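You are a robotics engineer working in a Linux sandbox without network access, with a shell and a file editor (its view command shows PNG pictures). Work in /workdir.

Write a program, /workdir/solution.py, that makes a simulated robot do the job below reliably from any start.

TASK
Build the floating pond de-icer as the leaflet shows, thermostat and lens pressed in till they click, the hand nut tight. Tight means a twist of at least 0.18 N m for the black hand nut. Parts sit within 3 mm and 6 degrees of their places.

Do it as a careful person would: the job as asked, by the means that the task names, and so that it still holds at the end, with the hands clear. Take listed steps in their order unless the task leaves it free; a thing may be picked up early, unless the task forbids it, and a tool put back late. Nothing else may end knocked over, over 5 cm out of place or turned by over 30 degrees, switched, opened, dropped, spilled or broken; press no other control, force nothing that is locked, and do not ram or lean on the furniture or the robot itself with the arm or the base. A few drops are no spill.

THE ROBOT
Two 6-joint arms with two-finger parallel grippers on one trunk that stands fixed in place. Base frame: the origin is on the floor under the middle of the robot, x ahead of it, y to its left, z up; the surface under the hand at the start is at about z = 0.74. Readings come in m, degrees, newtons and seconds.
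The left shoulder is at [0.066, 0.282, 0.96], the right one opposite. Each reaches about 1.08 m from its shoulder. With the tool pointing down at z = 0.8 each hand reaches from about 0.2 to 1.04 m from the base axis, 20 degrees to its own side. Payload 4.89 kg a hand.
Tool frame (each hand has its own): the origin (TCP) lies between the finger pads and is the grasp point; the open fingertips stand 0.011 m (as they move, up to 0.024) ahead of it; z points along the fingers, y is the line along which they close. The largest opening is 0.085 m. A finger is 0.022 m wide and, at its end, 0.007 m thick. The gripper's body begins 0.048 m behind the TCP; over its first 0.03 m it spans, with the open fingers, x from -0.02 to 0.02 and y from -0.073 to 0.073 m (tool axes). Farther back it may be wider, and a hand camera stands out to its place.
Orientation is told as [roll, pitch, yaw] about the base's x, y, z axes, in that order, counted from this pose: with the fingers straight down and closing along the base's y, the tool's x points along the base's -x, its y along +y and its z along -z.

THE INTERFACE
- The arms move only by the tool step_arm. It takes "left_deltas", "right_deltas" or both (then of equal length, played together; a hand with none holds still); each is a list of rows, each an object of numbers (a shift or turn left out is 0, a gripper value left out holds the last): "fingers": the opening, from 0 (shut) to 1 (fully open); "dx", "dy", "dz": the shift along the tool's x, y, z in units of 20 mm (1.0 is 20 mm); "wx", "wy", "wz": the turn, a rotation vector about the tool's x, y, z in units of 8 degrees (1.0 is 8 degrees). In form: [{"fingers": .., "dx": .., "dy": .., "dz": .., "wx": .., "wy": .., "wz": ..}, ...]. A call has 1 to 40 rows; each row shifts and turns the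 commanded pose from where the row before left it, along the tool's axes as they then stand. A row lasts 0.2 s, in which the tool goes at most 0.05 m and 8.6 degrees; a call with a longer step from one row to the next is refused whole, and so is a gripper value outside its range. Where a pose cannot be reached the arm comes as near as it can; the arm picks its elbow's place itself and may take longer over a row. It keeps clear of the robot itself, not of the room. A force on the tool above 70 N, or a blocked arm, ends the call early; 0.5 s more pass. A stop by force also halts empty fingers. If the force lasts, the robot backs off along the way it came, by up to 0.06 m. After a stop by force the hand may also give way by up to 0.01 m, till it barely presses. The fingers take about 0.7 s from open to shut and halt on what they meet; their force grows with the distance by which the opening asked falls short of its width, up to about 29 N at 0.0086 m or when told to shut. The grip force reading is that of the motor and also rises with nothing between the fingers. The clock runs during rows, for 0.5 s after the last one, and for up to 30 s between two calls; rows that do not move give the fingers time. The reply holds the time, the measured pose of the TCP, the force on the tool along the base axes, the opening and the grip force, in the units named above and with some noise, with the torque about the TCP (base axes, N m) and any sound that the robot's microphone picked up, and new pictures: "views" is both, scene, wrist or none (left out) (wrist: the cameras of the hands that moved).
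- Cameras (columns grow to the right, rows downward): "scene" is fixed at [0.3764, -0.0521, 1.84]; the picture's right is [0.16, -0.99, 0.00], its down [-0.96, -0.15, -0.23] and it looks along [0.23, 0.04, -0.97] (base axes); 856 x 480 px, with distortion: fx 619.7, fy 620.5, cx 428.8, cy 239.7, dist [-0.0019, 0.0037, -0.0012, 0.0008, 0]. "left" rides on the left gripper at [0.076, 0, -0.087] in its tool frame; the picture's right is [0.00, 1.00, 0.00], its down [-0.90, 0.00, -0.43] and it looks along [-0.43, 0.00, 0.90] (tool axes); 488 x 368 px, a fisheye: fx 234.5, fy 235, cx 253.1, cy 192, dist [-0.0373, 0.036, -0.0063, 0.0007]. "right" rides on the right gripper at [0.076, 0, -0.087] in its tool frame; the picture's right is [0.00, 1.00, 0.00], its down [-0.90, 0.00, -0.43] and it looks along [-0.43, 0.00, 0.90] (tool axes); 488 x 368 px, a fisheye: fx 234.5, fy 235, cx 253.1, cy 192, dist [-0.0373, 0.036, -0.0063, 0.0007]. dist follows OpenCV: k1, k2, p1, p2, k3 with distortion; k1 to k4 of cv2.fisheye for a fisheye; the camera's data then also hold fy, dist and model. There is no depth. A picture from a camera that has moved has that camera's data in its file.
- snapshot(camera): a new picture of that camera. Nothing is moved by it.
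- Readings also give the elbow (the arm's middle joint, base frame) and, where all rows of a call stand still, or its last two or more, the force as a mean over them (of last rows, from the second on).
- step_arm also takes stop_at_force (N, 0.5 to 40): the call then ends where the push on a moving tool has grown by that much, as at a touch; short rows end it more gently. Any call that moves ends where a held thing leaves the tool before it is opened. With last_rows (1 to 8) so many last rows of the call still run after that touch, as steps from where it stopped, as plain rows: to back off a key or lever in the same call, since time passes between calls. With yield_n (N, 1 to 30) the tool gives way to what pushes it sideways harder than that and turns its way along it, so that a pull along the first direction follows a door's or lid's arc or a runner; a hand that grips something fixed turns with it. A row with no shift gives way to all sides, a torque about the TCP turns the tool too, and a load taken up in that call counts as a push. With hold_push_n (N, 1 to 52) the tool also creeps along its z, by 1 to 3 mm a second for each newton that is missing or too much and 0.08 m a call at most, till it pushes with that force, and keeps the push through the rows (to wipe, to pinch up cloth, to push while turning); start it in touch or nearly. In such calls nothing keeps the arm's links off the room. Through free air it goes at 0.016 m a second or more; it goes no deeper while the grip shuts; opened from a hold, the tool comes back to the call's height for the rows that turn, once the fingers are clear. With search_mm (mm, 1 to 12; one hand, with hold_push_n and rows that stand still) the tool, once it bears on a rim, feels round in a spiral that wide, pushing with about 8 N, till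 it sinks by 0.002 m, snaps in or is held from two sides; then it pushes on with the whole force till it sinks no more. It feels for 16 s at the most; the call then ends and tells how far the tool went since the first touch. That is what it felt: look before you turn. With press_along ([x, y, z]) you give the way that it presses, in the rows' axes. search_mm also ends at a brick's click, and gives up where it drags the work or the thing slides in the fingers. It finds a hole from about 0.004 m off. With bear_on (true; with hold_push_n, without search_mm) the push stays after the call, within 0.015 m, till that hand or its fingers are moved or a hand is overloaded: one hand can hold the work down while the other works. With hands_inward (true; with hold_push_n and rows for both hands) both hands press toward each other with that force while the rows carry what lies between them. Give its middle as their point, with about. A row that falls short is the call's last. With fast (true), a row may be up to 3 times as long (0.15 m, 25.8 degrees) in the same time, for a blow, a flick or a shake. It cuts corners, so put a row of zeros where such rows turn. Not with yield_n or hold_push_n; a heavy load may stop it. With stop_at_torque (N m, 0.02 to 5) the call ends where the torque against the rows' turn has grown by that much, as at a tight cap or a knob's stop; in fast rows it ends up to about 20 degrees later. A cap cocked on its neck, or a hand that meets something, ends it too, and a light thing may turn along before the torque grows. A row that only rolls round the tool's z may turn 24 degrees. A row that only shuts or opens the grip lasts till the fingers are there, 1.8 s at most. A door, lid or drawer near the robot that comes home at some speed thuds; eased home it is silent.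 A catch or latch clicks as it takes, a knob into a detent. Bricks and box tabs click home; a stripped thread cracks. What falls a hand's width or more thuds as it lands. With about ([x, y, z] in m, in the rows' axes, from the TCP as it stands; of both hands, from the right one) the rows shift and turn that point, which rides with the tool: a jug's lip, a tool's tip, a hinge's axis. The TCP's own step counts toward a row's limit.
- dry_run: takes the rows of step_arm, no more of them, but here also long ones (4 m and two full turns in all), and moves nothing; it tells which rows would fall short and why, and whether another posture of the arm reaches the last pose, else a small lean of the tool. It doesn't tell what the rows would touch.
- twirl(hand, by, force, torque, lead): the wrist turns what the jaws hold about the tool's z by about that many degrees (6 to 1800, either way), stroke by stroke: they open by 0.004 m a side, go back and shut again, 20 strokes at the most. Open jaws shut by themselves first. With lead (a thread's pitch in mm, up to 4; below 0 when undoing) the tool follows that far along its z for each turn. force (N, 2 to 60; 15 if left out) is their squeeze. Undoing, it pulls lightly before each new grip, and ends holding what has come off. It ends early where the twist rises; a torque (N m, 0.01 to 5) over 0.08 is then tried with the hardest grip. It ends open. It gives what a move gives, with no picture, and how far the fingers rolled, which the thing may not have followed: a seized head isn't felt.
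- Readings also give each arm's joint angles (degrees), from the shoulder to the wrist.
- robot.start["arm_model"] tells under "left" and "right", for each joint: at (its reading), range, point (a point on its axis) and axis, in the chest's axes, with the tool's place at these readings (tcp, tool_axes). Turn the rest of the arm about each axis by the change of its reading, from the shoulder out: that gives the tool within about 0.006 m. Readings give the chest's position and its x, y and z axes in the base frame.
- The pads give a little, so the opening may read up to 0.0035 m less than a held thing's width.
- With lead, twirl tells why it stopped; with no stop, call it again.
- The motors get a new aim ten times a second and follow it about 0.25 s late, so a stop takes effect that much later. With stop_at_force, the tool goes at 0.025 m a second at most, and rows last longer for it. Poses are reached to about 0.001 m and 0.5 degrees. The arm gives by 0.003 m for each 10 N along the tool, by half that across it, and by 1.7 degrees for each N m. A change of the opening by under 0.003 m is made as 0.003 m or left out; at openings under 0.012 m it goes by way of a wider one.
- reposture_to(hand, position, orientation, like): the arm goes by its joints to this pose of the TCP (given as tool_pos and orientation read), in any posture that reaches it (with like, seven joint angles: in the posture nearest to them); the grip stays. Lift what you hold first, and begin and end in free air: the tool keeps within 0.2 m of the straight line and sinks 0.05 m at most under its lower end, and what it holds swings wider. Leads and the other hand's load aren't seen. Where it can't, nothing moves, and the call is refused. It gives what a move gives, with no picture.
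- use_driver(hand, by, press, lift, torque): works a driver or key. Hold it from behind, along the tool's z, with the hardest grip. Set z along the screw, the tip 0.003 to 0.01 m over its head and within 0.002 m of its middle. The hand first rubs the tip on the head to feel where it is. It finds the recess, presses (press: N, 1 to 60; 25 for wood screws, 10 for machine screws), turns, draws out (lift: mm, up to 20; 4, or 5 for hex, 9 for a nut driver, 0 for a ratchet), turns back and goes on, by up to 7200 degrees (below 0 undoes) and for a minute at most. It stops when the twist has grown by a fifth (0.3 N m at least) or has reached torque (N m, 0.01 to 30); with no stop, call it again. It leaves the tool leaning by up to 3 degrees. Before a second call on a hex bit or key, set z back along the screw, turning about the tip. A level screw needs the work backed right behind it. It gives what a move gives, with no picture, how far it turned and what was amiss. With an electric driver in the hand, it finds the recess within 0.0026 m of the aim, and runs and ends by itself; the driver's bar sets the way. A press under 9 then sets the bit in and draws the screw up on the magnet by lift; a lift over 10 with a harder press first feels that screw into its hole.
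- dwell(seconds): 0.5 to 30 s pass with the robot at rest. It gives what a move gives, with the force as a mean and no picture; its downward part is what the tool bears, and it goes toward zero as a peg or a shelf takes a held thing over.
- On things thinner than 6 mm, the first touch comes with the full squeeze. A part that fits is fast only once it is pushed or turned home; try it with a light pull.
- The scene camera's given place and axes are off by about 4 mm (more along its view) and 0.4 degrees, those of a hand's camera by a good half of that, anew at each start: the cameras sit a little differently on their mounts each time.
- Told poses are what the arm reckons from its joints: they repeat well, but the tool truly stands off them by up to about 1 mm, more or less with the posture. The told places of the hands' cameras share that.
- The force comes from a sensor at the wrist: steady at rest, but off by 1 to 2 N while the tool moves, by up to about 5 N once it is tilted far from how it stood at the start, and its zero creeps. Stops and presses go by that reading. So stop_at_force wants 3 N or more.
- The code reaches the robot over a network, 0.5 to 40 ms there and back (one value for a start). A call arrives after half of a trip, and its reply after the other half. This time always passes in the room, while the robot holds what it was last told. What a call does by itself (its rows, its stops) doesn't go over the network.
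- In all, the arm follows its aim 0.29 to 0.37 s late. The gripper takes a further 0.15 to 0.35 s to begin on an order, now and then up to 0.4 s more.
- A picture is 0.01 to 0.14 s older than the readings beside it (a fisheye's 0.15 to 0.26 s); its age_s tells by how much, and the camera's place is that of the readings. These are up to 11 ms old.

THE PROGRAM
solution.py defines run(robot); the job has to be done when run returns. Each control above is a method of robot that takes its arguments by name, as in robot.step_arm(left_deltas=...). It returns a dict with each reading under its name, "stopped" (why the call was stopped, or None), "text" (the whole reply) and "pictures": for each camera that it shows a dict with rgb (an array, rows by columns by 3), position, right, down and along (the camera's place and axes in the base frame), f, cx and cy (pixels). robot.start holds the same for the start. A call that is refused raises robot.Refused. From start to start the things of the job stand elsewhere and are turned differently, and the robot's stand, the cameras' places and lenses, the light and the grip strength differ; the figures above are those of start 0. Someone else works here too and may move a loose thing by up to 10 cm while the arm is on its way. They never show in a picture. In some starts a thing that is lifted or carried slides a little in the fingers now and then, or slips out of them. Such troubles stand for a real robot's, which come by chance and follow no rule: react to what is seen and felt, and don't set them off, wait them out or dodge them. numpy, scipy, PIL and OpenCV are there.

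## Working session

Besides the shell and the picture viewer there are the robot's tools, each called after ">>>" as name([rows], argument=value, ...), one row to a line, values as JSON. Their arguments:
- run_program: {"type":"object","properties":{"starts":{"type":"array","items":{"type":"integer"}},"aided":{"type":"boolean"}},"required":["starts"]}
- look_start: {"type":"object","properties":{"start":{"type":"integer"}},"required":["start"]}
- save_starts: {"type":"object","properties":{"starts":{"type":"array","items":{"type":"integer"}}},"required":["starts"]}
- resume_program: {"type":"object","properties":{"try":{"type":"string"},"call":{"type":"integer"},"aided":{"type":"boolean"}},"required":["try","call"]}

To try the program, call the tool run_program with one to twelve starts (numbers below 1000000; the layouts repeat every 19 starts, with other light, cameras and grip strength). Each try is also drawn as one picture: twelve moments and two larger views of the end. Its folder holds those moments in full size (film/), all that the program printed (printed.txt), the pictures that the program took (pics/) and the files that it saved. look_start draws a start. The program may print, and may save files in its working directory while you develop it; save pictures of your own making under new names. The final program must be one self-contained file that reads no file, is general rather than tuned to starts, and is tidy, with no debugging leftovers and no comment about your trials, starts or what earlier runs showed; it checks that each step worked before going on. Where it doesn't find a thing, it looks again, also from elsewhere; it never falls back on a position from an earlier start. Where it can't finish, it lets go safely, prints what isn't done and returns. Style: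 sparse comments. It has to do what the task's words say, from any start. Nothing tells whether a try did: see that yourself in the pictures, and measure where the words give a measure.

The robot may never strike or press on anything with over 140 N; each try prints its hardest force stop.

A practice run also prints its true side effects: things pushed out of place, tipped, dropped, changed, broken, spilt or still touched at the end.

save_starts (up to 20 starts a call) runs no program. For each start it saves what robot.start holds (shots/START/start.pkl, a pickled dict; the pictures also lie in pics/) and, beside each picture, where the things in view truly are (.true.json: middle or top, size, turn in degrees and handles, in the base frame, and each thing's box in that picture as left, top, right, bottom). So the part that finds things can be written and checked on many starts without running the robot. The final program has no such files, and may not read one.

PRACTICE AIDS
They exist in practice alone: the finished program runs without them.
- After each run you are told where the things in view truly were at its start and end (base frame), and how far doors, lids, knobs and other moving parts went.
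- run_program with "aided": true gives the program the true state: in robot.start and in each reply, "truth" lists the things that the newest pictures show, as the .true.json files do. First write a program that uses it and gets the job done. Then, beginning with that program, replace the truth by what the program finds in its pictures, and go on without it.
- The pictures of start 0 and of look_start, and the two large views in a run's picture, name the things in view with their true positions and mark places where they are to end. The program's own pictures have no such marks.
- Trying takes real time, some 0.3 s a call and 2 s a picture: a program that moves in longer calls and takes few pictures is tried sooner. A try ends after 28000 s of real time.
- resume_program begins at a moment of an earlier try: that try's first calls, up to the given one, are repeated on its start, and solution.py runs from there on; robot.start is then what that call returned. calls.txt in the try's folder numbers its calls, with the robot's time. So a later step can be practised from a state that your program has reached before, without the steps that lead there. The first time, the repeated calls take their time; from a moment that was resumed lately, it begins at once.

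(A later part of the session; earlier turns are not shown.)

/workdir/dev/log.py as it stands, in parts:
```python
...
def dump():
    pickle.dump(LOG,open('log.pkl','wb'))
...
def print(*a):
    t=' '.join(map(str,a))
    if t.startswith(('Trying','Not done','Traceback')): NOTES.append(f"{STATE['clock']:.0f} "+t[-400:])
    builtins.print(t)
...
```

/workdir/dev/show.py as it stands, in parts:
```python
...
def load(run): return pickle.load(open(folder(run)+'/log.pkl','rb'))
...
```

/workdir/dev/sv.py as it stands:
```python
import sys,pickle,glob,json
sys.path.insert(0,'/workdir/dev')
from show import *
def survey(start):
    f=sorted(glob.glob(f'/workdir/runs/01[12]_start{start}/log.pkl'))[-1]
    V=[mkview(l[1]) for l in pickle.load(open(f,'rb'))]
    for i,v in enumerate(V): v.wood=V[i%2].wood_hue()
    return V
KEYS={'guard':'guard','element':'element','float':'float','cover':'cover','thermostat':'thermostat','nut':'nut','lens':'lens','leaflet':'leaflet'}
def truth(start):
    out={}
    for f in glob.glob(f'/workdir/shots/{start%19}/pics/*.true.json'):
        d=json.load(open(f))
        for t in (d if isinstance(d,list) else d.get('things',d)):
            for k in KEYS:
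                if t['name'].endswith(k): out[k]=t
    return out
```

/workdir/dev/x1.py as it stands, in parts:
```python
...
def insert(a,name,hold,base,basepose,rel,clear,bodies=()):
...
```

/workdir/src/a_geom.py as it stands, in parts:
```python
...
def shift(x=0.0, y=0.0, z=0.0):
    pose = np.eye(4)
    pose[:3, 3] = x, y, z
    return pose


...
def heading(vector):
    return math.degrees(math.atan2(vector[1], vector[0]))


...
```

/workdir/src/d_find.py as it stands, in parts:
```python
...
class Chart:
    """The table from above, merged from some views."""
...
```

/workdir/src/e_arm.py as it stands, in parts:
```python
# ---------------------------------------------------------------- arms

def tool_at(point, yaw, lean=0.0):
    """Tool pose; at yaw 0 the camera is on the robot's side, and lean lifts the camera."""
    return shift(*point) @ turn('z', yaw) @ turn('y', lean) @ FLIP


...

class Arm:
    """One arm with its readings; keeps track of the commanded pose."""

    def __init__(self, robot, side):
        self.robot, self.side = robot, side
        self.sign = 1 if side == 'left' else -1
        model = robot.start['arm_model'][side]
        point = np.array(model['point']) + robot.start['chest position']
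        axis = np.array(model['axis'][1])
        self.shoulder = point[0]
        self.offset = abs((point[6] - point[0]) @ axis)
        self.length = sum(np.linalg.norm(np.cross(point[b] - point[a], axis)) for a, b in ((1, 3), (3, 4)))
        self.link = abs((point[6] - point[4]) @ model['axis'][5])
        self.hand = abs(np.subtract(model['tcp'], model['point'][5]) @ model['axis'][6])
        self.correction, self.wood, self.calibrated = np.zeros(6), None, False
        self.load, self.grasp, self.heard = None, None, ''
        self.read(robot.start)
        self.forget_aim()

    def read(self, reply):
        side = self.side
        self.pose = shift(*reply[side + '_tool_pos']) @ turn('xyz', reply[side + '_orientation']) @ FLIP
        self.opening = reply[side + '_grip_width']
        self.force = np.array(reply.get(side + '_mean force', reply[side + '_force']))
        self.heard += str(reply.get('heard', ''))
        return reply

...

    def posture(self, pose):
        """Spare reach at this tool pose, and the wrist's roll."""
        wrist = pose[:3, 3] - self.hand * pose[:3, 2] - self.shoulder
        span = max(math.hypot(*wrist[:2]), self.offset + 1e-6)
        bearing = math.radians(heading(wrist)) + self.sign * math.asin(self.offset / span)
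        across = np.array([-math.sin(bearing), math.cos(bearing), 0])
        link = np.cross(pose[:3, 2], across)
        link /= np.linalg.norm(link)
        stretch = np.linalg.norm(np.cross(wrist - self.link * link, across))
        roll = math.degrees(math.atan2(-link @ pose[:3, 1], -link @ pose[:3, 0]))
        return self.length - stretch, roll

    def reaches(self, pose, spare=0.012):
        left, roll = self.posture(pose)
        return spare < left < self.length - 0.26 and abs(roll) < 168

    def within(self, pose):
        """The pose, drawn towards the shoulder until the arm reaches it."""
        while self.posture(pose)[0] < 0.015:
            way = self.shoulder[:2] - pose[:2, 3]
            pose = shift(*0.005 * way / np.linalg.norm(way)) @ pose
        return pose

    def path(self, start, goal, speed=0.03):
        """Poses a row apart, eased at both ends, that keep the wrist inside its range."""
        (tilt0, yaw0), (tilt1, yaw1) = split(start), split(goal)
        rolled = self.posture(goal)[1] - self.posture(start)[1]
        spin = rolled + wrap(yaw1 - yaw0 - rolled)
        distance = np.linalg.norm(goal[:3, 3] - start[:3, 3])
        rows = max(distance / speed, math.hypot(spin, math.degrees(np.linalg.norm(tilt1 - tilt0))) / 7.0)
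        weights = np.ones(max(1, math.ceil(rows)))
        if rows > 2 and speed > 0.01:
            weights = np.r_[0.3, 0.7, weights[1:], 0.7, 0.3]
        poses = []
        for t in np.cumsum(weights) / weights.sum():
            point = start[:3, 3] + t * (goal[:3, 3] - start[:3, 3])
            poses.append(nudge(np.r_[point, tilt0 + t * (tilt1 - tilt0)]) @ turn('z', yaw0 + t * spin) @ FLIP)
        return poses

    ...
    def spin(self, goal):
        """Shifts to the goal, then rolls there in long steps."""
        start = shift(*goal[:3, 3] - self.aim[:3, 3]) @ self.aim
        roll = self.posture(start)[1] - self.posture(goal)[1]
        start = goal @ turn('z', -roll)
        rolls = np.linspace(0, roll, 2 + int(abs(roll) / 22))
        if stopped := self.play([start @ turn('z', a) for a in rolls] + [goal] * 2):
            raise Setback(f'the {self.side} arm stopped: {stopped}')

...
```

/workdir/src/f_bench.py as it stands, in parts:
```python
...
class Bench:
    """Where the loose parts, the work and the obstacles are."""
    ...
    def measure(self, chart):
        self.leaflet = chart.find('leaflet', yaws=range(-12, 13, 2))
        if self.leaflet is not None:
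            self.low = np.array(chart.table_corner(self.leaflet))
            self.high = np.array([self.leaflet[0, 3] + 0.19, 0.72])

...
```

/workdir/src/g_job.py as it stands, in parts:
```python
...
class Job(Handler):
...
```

View /workdir/start0/pics/000_scene.png

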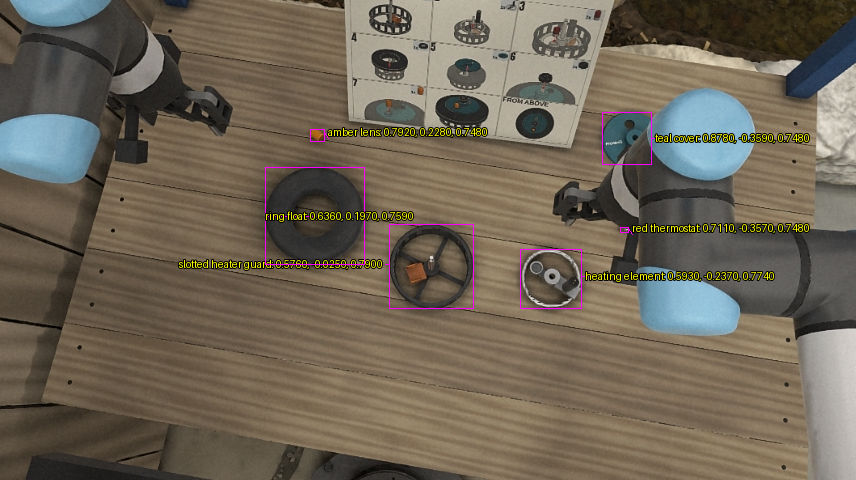

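View /workdir/runs/014_start46/film.png

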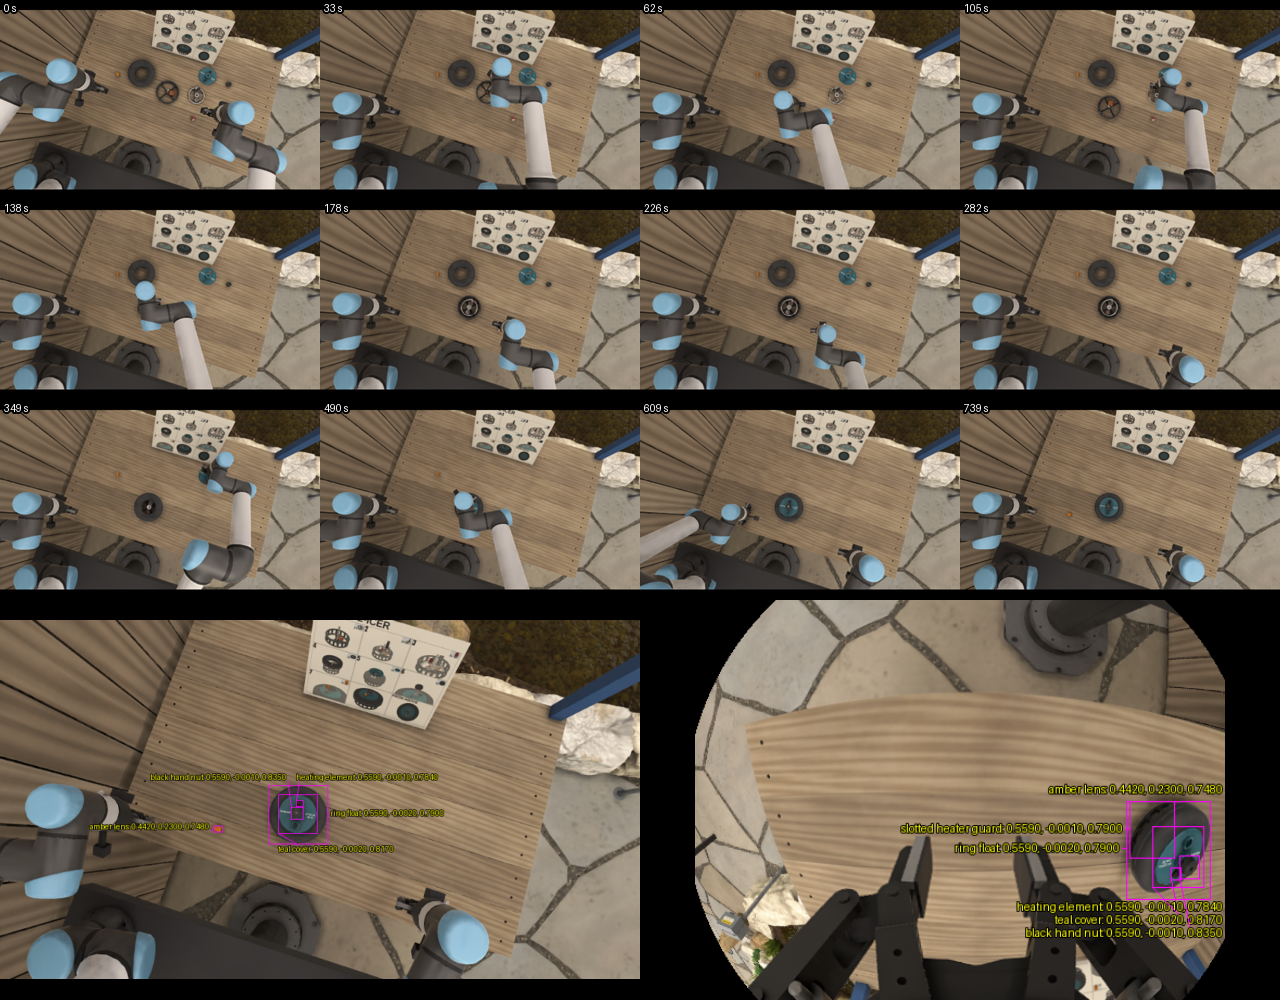

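```bash
cd /workdir && cut -c1-230 runs/014_start45/printed.txt | grep -v '^ *$' | head -230
```

```text
    0.0 survey #0 
   11.2    [ 0.285 -0.6  ] (870.0,12.0,0.0) yaw 4.0 tilt 0.0 {'float': [0.594, 0.321], 'guard': [0.75, 0.069], 'cover': [0.771, -0.105], 'element': [0.555, -0.027], 'nut': [0.597, -0.18], 'thermostat': [0.711, -0.207], 'lens': [0.
   11.2 set_out #8
   21.6   v4 fit guard (747.2,71.0,0.0) yaw 5.5 tilt 0.0 m 0.64 moved 1.3  | true (750,69,50) yaw 5 tilt 0
   21.6 calibrate #11 left (747.2,71.0,0.0) yaw 5.5 tilt 0.0
   37.8   v5 fit guard (747.6,71.1,0.0) yaw 5.9 tilt 0.0 m 0.67 moved 0.4  | true (750,69,50) yaw 5 tilt 0
   37.8   corr [-0.14  0.33  1.97 -0.28 -0.33  0.53] (749.4,70.0,0.0) yaw 5.1 tilt 0.0
   37.8 relocate #19 left guard
   37.8 pick #19 left guard 
   42.1   v9 fit guard (749.5,70.0,0.0) yaw 5.3 tilt 0.0 m 0.72 moved 0.1  | true (750,69,50) yaw 5 tilt 0
   46.4   v10 fit guard (749.6,70.2,0.0) yaw 5.4 tilt 0.0 m 0.69 moved 0.3  | true (750,69,50) yaw 5 tilt 0
   51.2   picked (749.9,70.5,108.7) yaw -9.5 tilt 0.2 w 0.01
   51.2 put #27 left (460.0,140.0,0.0) yaw 0.0 tilt 0.0
   58.9    >> #29 left {'stop_at_force': 3.5} r13 ok [] z 87.8 F [0.2, -0.6, 0.0] Tz -0.01 w 0.01
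   62.4 settle_in #31
   65.7   v11 fit guard (460.3,141.0,0.0) yaw -0.4 tilt 0.0 m 0.68 moved 1.2  | true (461,140,50) yaw -1 tilt 0
   65.7 calibrate #33 right (460.3,141.0,0.0) yaw -0.4 tilt 0.0
   89.1   v12 fit guard (461.3,139.4,-0.0) yaw -0.1 tilt 0.0 m 0.58 moved 1.8  | true (461,140,50) yaw -1 tilt 0
   89.1   corr [-1.02 -0.22 -2.89 -0.41  0.03 -0.15] (461.5,138.4,-0.0) yaw 0.0 tilt 0.0
   89.1 mount #42 element
   93.3   v16 fit element (557.6,-27.8,0.0) yaw 102.7 tilt 0.0 m 0.88 moved 0.9  | true (557,-27,34) yaw 102 tilt 0
   93.3 pick #44 right element 
   99.6   v17 fit element (557.7,-27.8,0.0) yaw 102.6 tilt 0.0 m 0.85 moved 0.1  | true (557,-27,34) yaw 102 tilt 0
  103.9   v18 fit element (557.4,-27.8,0.0) yaw 102.5 tilt 0.0 m 0.70 moved 0.3  | true (557,-27,34) yaw 102 tilt 0
  108.4   picked (550.4,3.9,88.1) yaw 102.5 tilt 0.1 w 0.018
  108.4 find_work #52 right guard 0.097
  114.8   v19 fit guard (461.6,138.4,-0.0) yaw -0.9 tilt 0.0 m 0.64 moved 0.1  | true (461,140,50) yaw -1 tilt 0
  114.8   v19 hold element [-0.9, -0.6, -0.0, 0.0, 0.0, -0.4] (532.5,138.1,107.4) yaw 0.2 tilt 0.3  | true (532,139,142) yaw 0 tilt 0
  119.4   lowered gap 97.1
  119.4   v20 hold element [0.1, 0.2, -0.0, 0.0, -0.0, 0.1] (461.7,138.5,107.1) yaw -0.7 tilt 0.2  | true (461,139,141) yaw -1 tilt 0
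  119.4   v20 fit guard (461.5,138.5,-0.0) yaw -0.6 tilt 0.0 m 0.64 moved 0.2  | true (461,140,50) yaw -1 tilt 0
  129.6   lowered gap 13.0
  129.6   v21 hold element [-0.4, -0.1, -0.0, 0.0, 0.0, -0.1] (462.6,138.5,23.0) yaw -0.6 tilt 0.2  | true (462,140,57) yaw -1 tilt 0
  129.6   v21 fit guard (462.1,138.6,-0.0) yaw 0.2 tilt 0.0 m 0.59 moved 0.6  | true (461,140,50) yaw -1 tilt 0
  133.5    >> #63 right {'stop_at_force': 4.0} r8 ok [] z 78.4 F [1.2, 0.7, -1.9] Tz 0.01 w 0.018
  133.5   lowered gap -0.0
  137.6 mount #65 thermostat
  143.5   v22 plug thermostat (707.7,-207.1,8.0) yaw -10.5 tilt 90.0 q 1.34 lead 162.1  | true (707,-206,8) yaw -11 tilt 90
  146.6   v23 plug thermostat (707.0,-206.5,8.0) yaw -11.0 tilt 90.0 q 1.28 lead 118.8  | true (707,-206,8) yaw -11 tilt 90
  146.6 relocate #69 right thermostat
  146.6 pick #69 right thermostat 
  151.6   v24 study thermostat (708.3,-206.9,8.0) yaw -10.0 tilt 90.0  | true (707,-206,8) yaw -11 tilt 90
  155.8   v25 study thermostat (708.5,-206.7,8.0) yaw -10.0 tilt 90.0  | true (707,-206,8) yaw -11 tilt 90
  160.7   picked (708.0,-206.2,46.3) yaw -9.8 tilt 0.1 w 0.0159
  160.7 put #77 right (480.0,-230.0,8.0) yaw -90.0 tilt 90.0
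  168.7    >> #79 right {'stop_at_force': 3.5} r13 ok [] z 26.3 F [0.5, 1.2, 0.2] Tz 0.01 w 0.0159
  177.7   v26 plug thermostat (485.2,-229.0,8.0) yaw -89.3 tilt 90.0 q 1.31 lead 129.7  | true (484,-228,8) yaw 1 tilt 90
  180.8   v27 plug thermostat (484.2,-228.6,8.0) yaw -88.3 tilt 90.0 q 1.25 lead 116.1  | true (484,-228,8) yaw 1 tilt 90
  180.8 pick #85 right thermostat 
  188.1   v28 study thermostat (484.3,-229.9,8.0) yaw -89.3 tilt 90.0  | true (484,-228,8) yaw 1 tilt 90
  192.3   v29 study thermostat (484.4,-230.0,8.0) yaw -88.3 tilt 90.0  | true (484,-228,8) yaw 1 tilt 90
  197.0   picked (484.8,-246.6,44.2) yaw -88.1 tilt 55.0 w 0.0159
  197.0 put #93 right (484.2,-228.6,12.5) yaw -88.3 tilt 0.0
  204.5    >> #95 right {'stop_at_force': 3.5} r11 ok [] z 31.3 F [0.0, 4.1, -1.9] Tz 0.04 w 0.0159
  213.7   v30 plug thermostat (485.1,-230.5,12.5) yaw 0.0 tilt 0.0 q 0.96 lead 289.2  | true (484,-229,12) yaw 151 tilt 0
  216.8   v31 plug thermostat (484.1,-230.0,12.5) yaw 0.0 tilt 0.0 q 0.99 lead 317.6  | true (484,-229,12) yaw 151 tilt 0
  216.8 pick #101 right thermostat 
  220.9   v32 study thermostat (485.4,-230.1,12.5) yaw 0.0 tilt 0.0  | true (484,-229,12) yaw 151 tilt 0
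  225.1   v33 study thermostat (485.7,-230.0,12.5) yaw 0.0 tilt 0.0  | true (484,-229,12) yaw 151 tilt 0
  229.6   picked (485.3,-229.8,57.6) yaw 0.3 tilt 0.1 w 0.0159
  229.6 find_work #109 right element 0.0906
  235.3   v34 fit element (462.1,138.4,10.0) yaw 0.1 tilt 0.0 m 0.74 moved 0.2  | true (462,140,44) yaw 0 tilt 0
  235.3   v34 hold thermostat [0.1, -0.1, 0.0, 0.0, -0.0, -0.0] (501.0,137.4,120.0) yaw 0.0 tilt 0.0  | true (499,138,120) yaw 150 tilt 0
  247.4   lowered gap 14.4
  247.4   v35 hold thermostat [-0.1, 0.5, -0.0, 0.0, -0.0, -0.0] (431.2,137.7,43.3) yaw 0.0 tilt 0.0  | true (429,138,43) yaw 150 tilt 0
  247.4   v35 fit element (462.0,139.1,10.0) yaw 0.5 tilt 0.0 m 0.66 moved 0.7  | true (462,140,44) yaw 0 tilt 0
  251.8    >> #117 right {'stop_at_force': 5} r12 ok [] z 60.7 F [1.1, 0.6, -0.8] Tz 0.0 w 0.0159
  254.8    >> #118 right {'stop_at_force': 10} r12 ok [] z 55.2 F [0.5, 0.9, 1.6] Tz 0.0 w 0.0159
  254.8   pushed gap 0.6 
  259.1 click #120 thermostat
  259.1 find_work #120 right element 0.16
  262.4   v36 fit element (461.6,137.2,10.0) yaw 1.1 tilt 0.0 m 0.73 moved 1.9  | true (461,139,44) yaw 1 tilt 0
  271.6    >> #125 right {'stop_at_force': 8} r17 ok [] z 66.1 F [1.2, 0.7, 1.4] Tz 0.0 w 0.0
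  274.1    >> #126 right {'stop_at_force': 18} r10 ok ['heard: snap'] z 64.6 F [0.6, 1.0, 1.2] Tz 0.01 w 0.0
  277.2 mount #127 float
  285.6   v37 fit float (595.9,315.4,-0.0) yaw -0.0 tilt 0.0 m 0.79 moved 7.0  | true (597,314,19) yaw -29 tilt 0
  285.6 pick #130 left float 
  289.0   v38 fit float (596.1,314.7,-0.0) yaw -0.0 tilt 0.0 m 0.77 moved 0.7  | true (597,314,19) yaw -29 tilt 0
  293.2   v39 fit float (596.6,313.6,0.0) yaw -0.0 tilt 0.0 m 0.54 moved 1.3  | true (597,314,19) yaw -29 tilt 0
  298.6   picked (580.0,377.7,54.2) yaw 15.0 tilt 0.3 w 0.0452
  298.6 find_work #138 left guard 0.076
  303.9   v40 fit guard (460.8,141.3,-0.0) yaw -1.3 tilt 0.0 m 0.61 moved 4.1  | true (461,139,50) yaw -1 tilt 0
  303.9   v40 hold float [-0.3, 0.0, -0.0, 0.0, 0.0, -0.0] (535.6,25.8,107.1) yaw -13.7 tilt 0.2  | true (536,26,126) yaw -43 tilt 0
  308.9   lowered gap 74.9
  308.9   v41 hold float [0.4, 0.2, -0.0, -0.0, -0.0, 0.0] (461.1,141.7,105.9) yaw -15.9 tilt 0.1  | true (462,142,125) yaw -45 tilt 0
  318.7    >> #146 left {'stop_at_force': 4.0} r39 ok [] z 65.8 F [-0.2, -0.4, -1.4] Tz 0.01 w 0.0452
  318.7   lowered gap 0.7
  323.0 mount #148 cover
  332.0   v42 fit cover (773.4,-105.0,0.0) yaw -76.2 tilt 0.0 m 0.86 moved 0.4  | true (773,-104,8) yaw -76 tilt 0
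  332.0 pick #151 right cover 
  337.7   v43 fit cover (773.5,-105.3,0.0) yaw -76.4 tilt 0.0 m 0.83 moved 0.4  | true (773,-104,8) yaw -76 tilt 0
  342.0   v44 fit cover (773.7,-105.1,0.0) yaw -76.4 tilt 0.0 m 0.59 moved 0.4  | true (773,-104,8) yaw -76 tilt 0
  347.1   picked (773.6,-105.9,49.3) yaw -76.7 tilt 0.3 w 0.034
  347.1 find_work #159 right element 0.03829999999999999
  352.9   v45 fit element (462.7,139.7,10.0) yaw 0.3 tilt 0.0 m 0.75 moved 2.5  | true (462,141,44) yaw 0 tilt 0
  352.9   v45 hold cover [0.9, -0.9, -0.0, -0.0, 0.0, -0.1] (529.8,138.2,106.9) yaw -1.4 tilt 0.3  | true (529,139,116) yaw -2 tilt 0
  357.4   lowered gap 36.9
  357.4   v46 hold cover [-0.2, 0.2, -0.0, 0.0, 0.0, 0.2] (463.1,139.2,105.6) yaw 0.1 tilt 0.2  | true (462,140,114) yaw 0 tilt 0
  361.8   lowered gap 13.1
  361.8   v47 hold cover [0.1, -0.1, -0.0, 0.0, 0.0, 0.3] (462.9,139.5,81.8) yaw -0.2 tilt 0.2  | true (462,140,90) yaw 0 tilt 0
  365.7    >> #170 right {'stop_at_force': 4.0} r9 ok [] z 98.2 F [0.3, 0.8, 0.7] Tz 0.02 w 0.034
  365.7   lowered gap 0.2
  369.6 mount #172 nut
  374.7   v48 fit nut (599.0,-179.4,-0.0) yaw 5.4 tilt 0.0 m 0.82 moved 1.2  | true (599,-178,9) yaw -152 tilt 0
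  374.7 pick #174 right nut 
  377.5   v49 fit nut (599.2,-179.0,-0.0) yaw 5.3 tilt 0.0 m 0.64 moved 0.4  | true (599,-178,9) yaw -152 tilt 0
  381.7   v50 fit nut (599.3,-179.1,-0.0) yaw 5.4 tilt 0.0 m 0.59 moved 0.1  | true (599,-178,9) yaw -152 tilt 0
  386.4   picked (599.6,-179.4,49.9) yaw 5.6 tilt 0.1 w 0.0312
  386.4 find_work #182 right cover 0.02099999999999999
  391.9   v51 fit cover (462.7,139.5,68.7) yaw 0.2 tilt 0.0 m 0.80 moved 0.2  | true (462,141,77) yaw 1 tilt 0
  391.9   v51 hold nut [-0.2, -1.2, 0.0, -0.0, 0.0, 0.4] (533.3,139.6,107.8) yaw -0.2 tilt 0.2  | true (532,140,117) yaw -157 tilt 0
  396.7   lowered gap 19.0
  396.7   v52 hold nut [0.1, 0.1, 0.0, 0.0, -0.0, 0.1] (462.3,139.1,105.0) yaw -0.4 tilt 0.2  | true (461,140,114) yaw -157 tilt 0
  396.7   v52 fit cover (462.9,139.6,68.7) yaw 0.5 tilt 0.0 m 0.73 moved 0.3  | true (462,141,77) yaw 1 tilt 0
  400.5    >> #190 right {'stop_at_force': 4.0} r8 ok [] z 123.7 F [0.4, 0.4, -0.8] Tz 0.01 w 0.0312
  400.5   lowered gap 7.4
  404.2 screw #192
  404.2 find_work #192 right cover 0.16
  406.3   v53 fit cover (462.8,139.7,68.7) yaw 0.8 tilt 0.0 m 0.75 moved 0.1  | true (462,141,77) yaw 1 tilt 0
  521.6    >> #235 right {'stop_at_torque': 0.1} r6 ok [] z 117.5 F [-0.3, 0.5, 1.1] Tz -0.03 w 0.0316
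  525.1 tighten #237
  525.1 find_work #237 right cover 0.16
  531.4   v54 fit cover (463.3,138.3,68.7) yaw 2.1 tilt 0.0 m 0.69 moved 1.5  | true (463,139,77) yaw 3 tilt 0
  540.0    >> #241 left {'stop_at_force': 4} r10 ok [] z 93.8 F [1.2, 1.8, 0.8] Tz -0.1 w 0.0
  557.0    >> #248 right {'stop_at_torque': 0.28} r10 ok [] z 115.9 F [0.0, 1.9, -0.4] Tz 0.07 w 0.0335
  565.0 mount #252 lens
  575.8   v55 plug lens (757.3,289.0,8.0) yaw -151.0 tilt 90.0 q 0.99 lead 3.8  | true (758,287,8) yaw -152 tilt 90
  578.8   v56 plug lens (756.9,289.2,8.0) yaw -151.2 tilt 90.0 q 0.98 lead 6.8  | true (758,287,8) yaw -152 tilt 90
  578.8 relocate #257 left lens
  578.8 pick #257 left lens 
  584.1   v57 study lens (757.6,288.7,8.0) yaw -152.2 tilt 90.0  | true (758,287,8) yaw -152 tilt 90
  588.3   v58 study lens (757.8,289.0,8.0) yaw -152.2 tilt 90.0  | true (758,287,8) yaw -152 tilt 90
  592.8   picked (757.8,288.6,46.5) yaw 27.9 tilt 0.1 w 0.0159
  592.8 put #265 left (640.0,230.0,8.0) yaw 90.0 tilt 90.0
  601.4    >> #267 left {'stop_at_force': 3.5} r13 ok [] z 27.2 F [-0.3, -0.1, 0.8] Tz 0.02 w 0.0159
  610.4   v59 plug lens (644.9,230.9,8.0) yaw 89.5 tilt 90.0 q 0.99 lead 3.7  | true (646,229,8) yaw 0 tilt 90
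  613.4   v60 plug lens (644.4,231.1,8.0) yaw 90.3 tilt 90.0 q 0.98 lead 4.1  | true (646,229,8) yaw 0 tilt 90
  613.4 pick #273 left lens 
  620.8   v61 study lens (644.0,229.3,8.0) yaw 90.3 tilt 90.0  | true (646,229,8) yaw 0 tilt 90
  625.0   v62 study lens (644.2,229.8,8.0) yaw 89.8 tilt 90.0  | true (646,229,8) yaw 0 tilt 90
  629.5   picked (644.1,247.2,44.7) yaw 90.0 tilt 55.1 w 0.0159
  629.5 put #281 left (644.4,231.1,11.0) yaw 90.3 tilt 0.0
  637.2    >> #283 left {'stop_at_force': 3.5} r12 ok [] z 30.2 F [-0.8, -1.0, 1.2] Tz -0.03 w 0.0159
  646.4   v63 plug lens (643.1,231.9,11.0) yaw 0.0 tilt 0.0 q 0.99 lead 0.6  | true (644,231,11) yaw 38 tilt 0
  649.4   v64 plug lens (642.7,232.3,11.0) yaw 0.0 tilt 0.0 q 0.99 lead 3.4  | true (644,231,11) yaw 38 tilt 0
  649.4 pick #289 left lens 
  653.4   v65 study lens (643.5,231.8,11.0) yaw 0.0 tilt 0.0  | true (644,231,11) yaw 38 tilt 0
  657.6   v66 study lens (643.8,232.1,11.0) yaw 0.0 tilt 0.0  | true (644,231,11) yaw 38 tilt 0
  662.1   picked (643.9,233.3,55.7) yaw 0.1 tilt 0.3 w 0.0159
  662.1 find_work #297 left cover 0.03329999999999998
  666.8   v67 fit cover (463.0,141.2,68.7) yaw 2.3 tilt 0.0 m 0.80 moved 2.9  | true (464,140,77) yaw 3 tilt 0
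  666.8   v67 hold lens [-0.7, 2.2, 0.0, 0.0, -0.0, 0.0] (499.4,140.6,117.9) yaw 2.1 tilt 0.1  | true (499,139,118) yaw 40 tilt 0
  673.6   lowered gap 10.9
  673.6   v68 hold lens [0.9, -0.2, -0.0, 0.0, -0.0, -0.0] (427.7,140.1,95.6) yaw 2.1 tilt 0.1  | true (428,138,96) yaw 40 tilt 0
  673.6   v68 fit cover (462.8,140.7,68.7) yaw 2.2 tilt 0.0 m 0.58 moved 0.5  | true (464,140,77) yaw 3 tilt 0
  678.1    >> #305 left {'stop_at_force': 5} r13 ok [] z 111.5 F [0.3, -0.5, 0.3] Tz 0.0 w 0.0159
  678.1   pushed gap 1.5 
  681.8 click #307 lens
  681.8 find_work #307 left cover 0.16
  685.1   v69 fit cover (462.8,141.0,68.7) yaw 2.2 tilt 0.0 m 0.70 moved 0.3  | true (464,140,77) yaw 3 tilt 0
  692.4    >> #312 left {'stop_at_force': 8} r15 ok [] z 121.9 F [-0.1, -0.1, 1.4] Tz 0.03 w 0.0
  694.9    >> #313 left {'stop_at_force': 18} r10 ok [] z 121.9 F [-0.1, 0.1, 2.0] Tz 0.01 w 0.0
  698.2    >> #314 left {'stop_at_force': 28} r14 ok ['heard: snap'] z 120.6 F [-1.0, 0.2, 2.3] Tz 0.02 w 0.0
  703.8 
END cpu 16 calls 316 views 70
```

```bash
cd /workdir && cat > dev/lay.py <<'E'
import sys; sys.path.insert(0,'/workdir/dev')
from sv import *
out={}
for s in range(19,38):
    V=survey(s); b=Bench(); ch=Chart(V[:4],(0.72,0),0.75); b.measure(ch); T=truth(s)
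    out[s%19]=dict(low=b.low,leaflet=b.leaflet,T=T)
    print(s%19,'near %.2f wall %.2f leaf (%.2f,%.2f)'%(b.low[0],b.low[1]+1.3,*b.leaflet[:2,3]),' '.join(f"{k[:3]}({t['centre'][0]:.2f},{t['centre'][1]:.2f})" for k,t in T.items() if k!='leaflet'))
pickle.dump(out,open('/workdir/dev/layouts.pkl','wb'))
print(T['lens'],T['element'])
import pprint
st=pickle.load(open('/workdir/shots/0/start.pkl','rb')); pprint.pprint(st['arm_model']['left'],width=200)
E
python3 dev/lay.py
```

```text
0 near 0.24 wall 0.60 leaf (0.84,-0.03) gua(0.58,-0.03) ele(0.59,-0.24) flo(0.64,0.20) cov(0.88,-0.36) the(0.71,-0.36) nut(0.62,-0.45) len(0.79,0.23)
1 near 0.34 wall 0.59 leaf (0.95,-0.05) gua(0.83,-0.05) ele(0.59,-0.12) flo(0.78,0.18) cov(0.75,-0.27) the(0.83,-0.41) nut(0.78,-0.40) len(0.84,0.32)
2 near 0.34 wall 0.65 leaf (0.95,-0.00) gua(0.70,-0.02) ele(0.82,-0.45) flo(0.69,0.22) cov(0.74,-0.23) the(0.91,-0.20) nut(0.89,-0.04) len(0.85,0.04)
3 near 0.28 wall 0.60 leaf (0.90,-0.05) gua(0.74,0.05) ele(0.64,-0.24) flo(0.80,0.31) cov(0.67,-0.45) the(0.82,-0.20) nut(0.78,-0.10) len(0.88,0.05)
4 near 0.34 wall 0.70 leaf (0.93,0.16) gua(0.77,0.05) ele(0.59,-0.04) flo(0.66,0.28) cov(0.87,-0.22) the(0.74,-0.26) nut(0.74,-0.09) len(0.84,0.40)
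5 near 0.28 wall 0.60 leaf (0.90,-0.05) gua(0.78,-0.04) ele(0.56,-0.19) flo(0.69,0.18) cov(0.75,-0.24) the(0.67,-0.41) nut(0.51,-0.32) len(0.77,0.35)
6 near 0.33 wall 0.75 leaf (0.94,0.10) gua(0.83,0.10) ele(0.67,-0.07) flo(0.77,0.30) cov(0.84,-0.10) the(0.62,0.08) nut(0.76,-0.21) len(0.71,0.14)
7 near 0.29 wall 0.70 leaf (0.87,0.01) gua(0.75,0.07) ele(0.56,-0.03) flo(0.60,0.31) cov(0.77,-0.10) the(0.71,-0.21) nut(0.60,-0.18) len(0.76,0.29)
8 near 0.34 wall 0.55 leaf (0.95,-0.10) gua(0.69,-0.08) ele(0.72,-0.27) flo(0.75,0.12) cov(0.87,-0.30) the(0.58,-0.28) nut(0.86,-0.44) len(0.70,0.26)
9 near 0.36 wall 0.75 leaf (1.00,0.10) gua(0.82,0.09) ele(0.76,-0.10) flo(0.76,0.31) cov(0.92,-0.12) the(0.79,-0.29) nut(0.90,-0.29) len(0.90,0.33)
10 near 0.24 wall 0.65 leaf (0.85,0.00) gua(0.59,0.02) ele(0.55,-0.17) flo(0.53,0.21) cov(0.72,-0.25) the(0.75,-0.02) nut(0.66,-0.37) len(0.81,0.21)
11 near 0.29 wall 0.55 leaf (0.90,-0.10) gua(0.74,-0.08) ele(0.60,-0.24) flo(0.73,0.14) cov(0.81,-0.24) the(0.67,-0.47) nut(0.70,-0.42) len(0.87,0.27)
12 near 0.28 wall 0.55 leaf (0.89,-0.10) gua(0.71,-0.01) ele(0.66,-0.26) flo(0.71,0.23) cov(0.84,-0.41) the(0.67,-0.42) nut(0.61,-0.45) len(0.84,-0.00)
13 near 0.34 wall 0.65 leaf (0.94,-0.02) gua(0.80,0.01) ele(0.71,-0.18) flo(0.71,0.23) cov(0.61,-0.34) the(0.91,-0.12) nut(0.85,-0.38) len(1.00,0.23)
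14 near 0.34 wall 0.75 leaf (0.95,0.10) gua(0.77,0.11) ele(0.64,-0.06) flo(0.76,0.33) cov(0.80,-0.08) the(0.90,0.11) nut(0.73,-0.21) len(0.85,0.55)
15 near 0.24 wall 0.60 leaf (0.85,-0.05) gua(0.68,-0.06) ele(0.51,-0.14) flo(0.69,0.16) cov(0.67,-0.31) the(0.79,0.01) nut(0.84,-0.33) len(0.87,0.20)
16 near 0.23 wall 0.65 leaf (0.80,0.00) gua(0.62,-0.04) ele(0.43,-0.03) flo(0.51,0.22) cov(0.74,-0.35) the(0.60,-0.19) nut(0.53,-0.38) len(0.75,0.32)
17 near 0.34 wall 0.70 leaf (0.94,0.05) gua(0.81,0.10) ele(0.71,-0.11) flo(0.78,0.39) cov(0.91,-0.27) the(0.75,-0.22) nut(0.83,-0.16) len(0.68,0.07)
18 near 0.24 wall 0.55 leaf (0.84,0.01) gua(0.71,-0.10) ele(0.49,-0.20) flo(0.62,0.12) cov(0.75,-0.29) the(0.60,-0.45) nut(0.54,-0.45) len(0.77,0.20)
{'name': 'amber lens', 'centre': [0.77, 0.195, 0.748], 'size': [0.016, 0.016, 0.022], 'yaw': -169.0, 'tilt': 90, 'foot_top_z': [0.74, 0.756], 'box': [273, 200, 282, 212]} {'name': 'heating element', 'centre': [0.487, -0.195, 0.774], 'size': [0.111, 0.111, 0.071], 'yaw': 78.0, 'tilt': 0, 'foot_top_z': [0.739, 0.81], 'box': [60, 48, 119, 115]}
{'at': [-2.45, 13.21, 0.0, 82.72, 95.88, 90.05, -2.55],
 'axis': [[0.0, 0.0, -1.0], [-0.0427, 0.9991, 0.0], [0.0, 0.0, 0.0], [-0.0427, 0.9991, 0.0], [0.0427, -0.9991, 0.0], [0.9991, 0.0427, -0.0011], [0.0011, -0.0008, 1.0]],
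 'point': [[0.06, 0.42, 0.0], [0.0659, 0.2821, 0.0], [0.0659, 0.2821, 0.0], [0.1574, 0.4172, 0.4137], [0.5469, 0.4338, 0.3732], [0.5523, 0.3069, 0.3732], [0.6521, 0.3113, 0.2731]],
 'range': [[-170.0, 170.0], [-95.0, 112.0], [0.0, 0.0], [2.0, 164.0], [-66.0, 273.0], [-170.0, 170.0], [-175.0, 175.0]],
 'slides': [False, False, False, False, False, False, False],
 'tcp': [0.652, 0.3114, 0.131],
 'tool_axes': [[-1.0, 0.0018, 0.0011], [0.0018, 1.0, 0.0008], [-0.0011, 0.0008, -1.0]]}
```

```bash
cd /workdir && cp -r src dev/src_v14 && python3 - <<'E'
import re
def sub(f,a,b,n=1):
    s=open(f).read(); assert s.count(a)>=1,(f,a); assert n!=1 or s.count(a)==1,(f,a,s.count(a)); open(f,'w').write(s.replace(a,b))
f='src/e_arm.py'
sub(f,'''        self.correction, self.wood, self.calibrated = np.zeros(6), None, False
''','''        self.correction, self.wood, self.calibrated = np.zeros(6), None, False
        self.wall = 0.55
''')
s=open(f).read()
a=s.index('    def posture(self, pose):'); b=s.index('    def path(self, start')
s=s[:a]+'''    def posture(self, pose):
        wrist = pose[:3, 3] - self.hand * pose[:3, 2] - self.shoulder
        span = max(math.hypot(*wrist[:2]), self.offset + 1e-6)
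        bearing = math.radians(heading(wrist)) + self.sign * math.asin(self.offset / span)
        across = np.array([-math.sin(bearing), math.cos(bearing), 0])
        link = np.cross(pose[:3, 2], across)
        link /= np.linalg.norm(link)
        knuckle = wrist - self.link * link
        return Posture(spare=self.length - np.linalg.norm(np.cross(knuckle, across)),
                       roll=math.degrees(math.atan2(-link @ pose[:3, 1], -link @ pose[:3, 0])),
                       joints=self.shoulder + [wrist, knuckle, knuckle + self.sign * self.offset * across])

    def reaches(self, pose):
        spare, roll, joints = self.posture(pose)
        return 0.012 < spare < self.length - 0.26 and abs(roll) < 168 and joints[:, 1].max() < self.wall - JOINT

    def within(self, pose):
        """The pose, drawn towards the shoulder and off the wall until the arm reaches it."""
        while True:
            spare, _, joints = self.posture(pose)
            if joints[:, 1].max() > self.wall - JOINT - 0.003:
                way = np.array([0.0, -1.0])
            elif spare < 0.015:
                way = self.shoulder[:2] * (1, 0.5) - pose[:2, 3]
            else:
                return pose
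            pose = shift(*0.005 * way / np.linalg.norm(way)) @ pose

'''+s[b:]
s=s.replace('''class Arm:
''','''class Posture(NamedTuple):
    spare: float  # how much farther the arm could stretch
    roll: float
    joints: np.ndarray  # the centres of the wrist's joints


class Arm:
''').replace('''# ---------------------------------------------------------------- arms

''','''# ---------------------------------------------------------------- arms

JOINT = 0.075  # the room that a joint of the wrist needs round its centre


''')
s=s.replace('self.posture(goal)[1] - self.posture(start)[1]','self.posture(goal).roll - self.posture(start).roll').replace('self.posture(start)[1] - self.posture(goal)[1]','self.posture(start).roll - self.posture(goal).roll')
open(f,'w').write(s)
E
cat > dev/plan.py <<'E'
import sys; sys.path.insert(0,'/workdir/dev')
from show import *
LAY=pickle.load(open('/workdir/dev/layouts.pkl','rb'))
class R:
    start=pickle.load(open('/workdir/shots/0/start.pkl','rb'))
j=Job(R)
for a in j.arms:
    for p in (tool_at((0.42,a.sign*0.36,0.98),0),tool_at((0.85,a.sign*0.55,0.79),0),tool_at((0.44,a.sign*0.25,0.785),90*a.sign,55),tool_at((0.44,a.sign*0.25,0.785),-90*a.sign,55),tool_at((0.44,a.sign*0.25,0.785),0,55),tool_at((0.44,a.sign*0.25,0.785),0,-35)):
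        s=a.posture(p); print(a.side,round(s.spare,3),round(s.roll),np.round(s.joints,3).tolist())
print(np.round(j.arms[0].posture(j.arms[0].pose).joints,3))
E
python3 dev/plan.py
```

```text
left 0.462 -12 [[0.42, 0.36, 1.222], [0.322, 0.339, 1.222], [0.294, 0.47, 1.222]]
left 0.124 -19 [[0.85, 0.55, 1.032], [0.755, 0.517, 1.032], [0.712, 0.644, 1.032]]
left 0.545 51 [[0.44, 0.448, 0.924], [0.362, 0.412, 0.975], [0.306, 0.534, 0.975]]
left 0.386 -45 [[0.44, 0.052, 0.924], [0.369, 0.092, 0.981], [0.435, 0.209, 0.981]]
left 0.285 2 [[0.638, 0.25, 0.924], [0.581, 0.254, 1.006], [0.589, 0.387, 1.006]]
left 0.633 7 [[0.301, 0.25, 0.983], [0.22, 0.262, 0.926], [0.239, 0.394, 0.926]]
right 0.462 12 [[0.42, -0.36, 1.222], [0.322, -0.339, 1.222], [0.294, -0.47, 1.222]]
right 0.124 19 [[0.85, -0.55, 1.032], [0.755, -0.517, 1.032], [0.712, -0.644, 1.032]]
right 0.546 -51 [[0.44, -0.448, 0.924], [0.362, -0.412, 0.975], [0.306, -0.534, 0.975]]
right 0.386 45 [[0.44, -0.052, 0.924], [0.369, -0.092, 0.981], [0.435, -0.209, 0.981]]
right 0.285 -2 [[0.638, -0.25, 0.924], [0.581, -0.254, 1.006], [0.589, -0.387, 1.006]]
right 0.633 -7 [[0.301, -0.25, 0.983], [0.22, -0.262, 0.926], [0.239, -0.394, 0.926]]
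[[0.653 0.311 1.333]
 [0.553 0.307 1.333]
 [0.547 0.441 1.333]]
```

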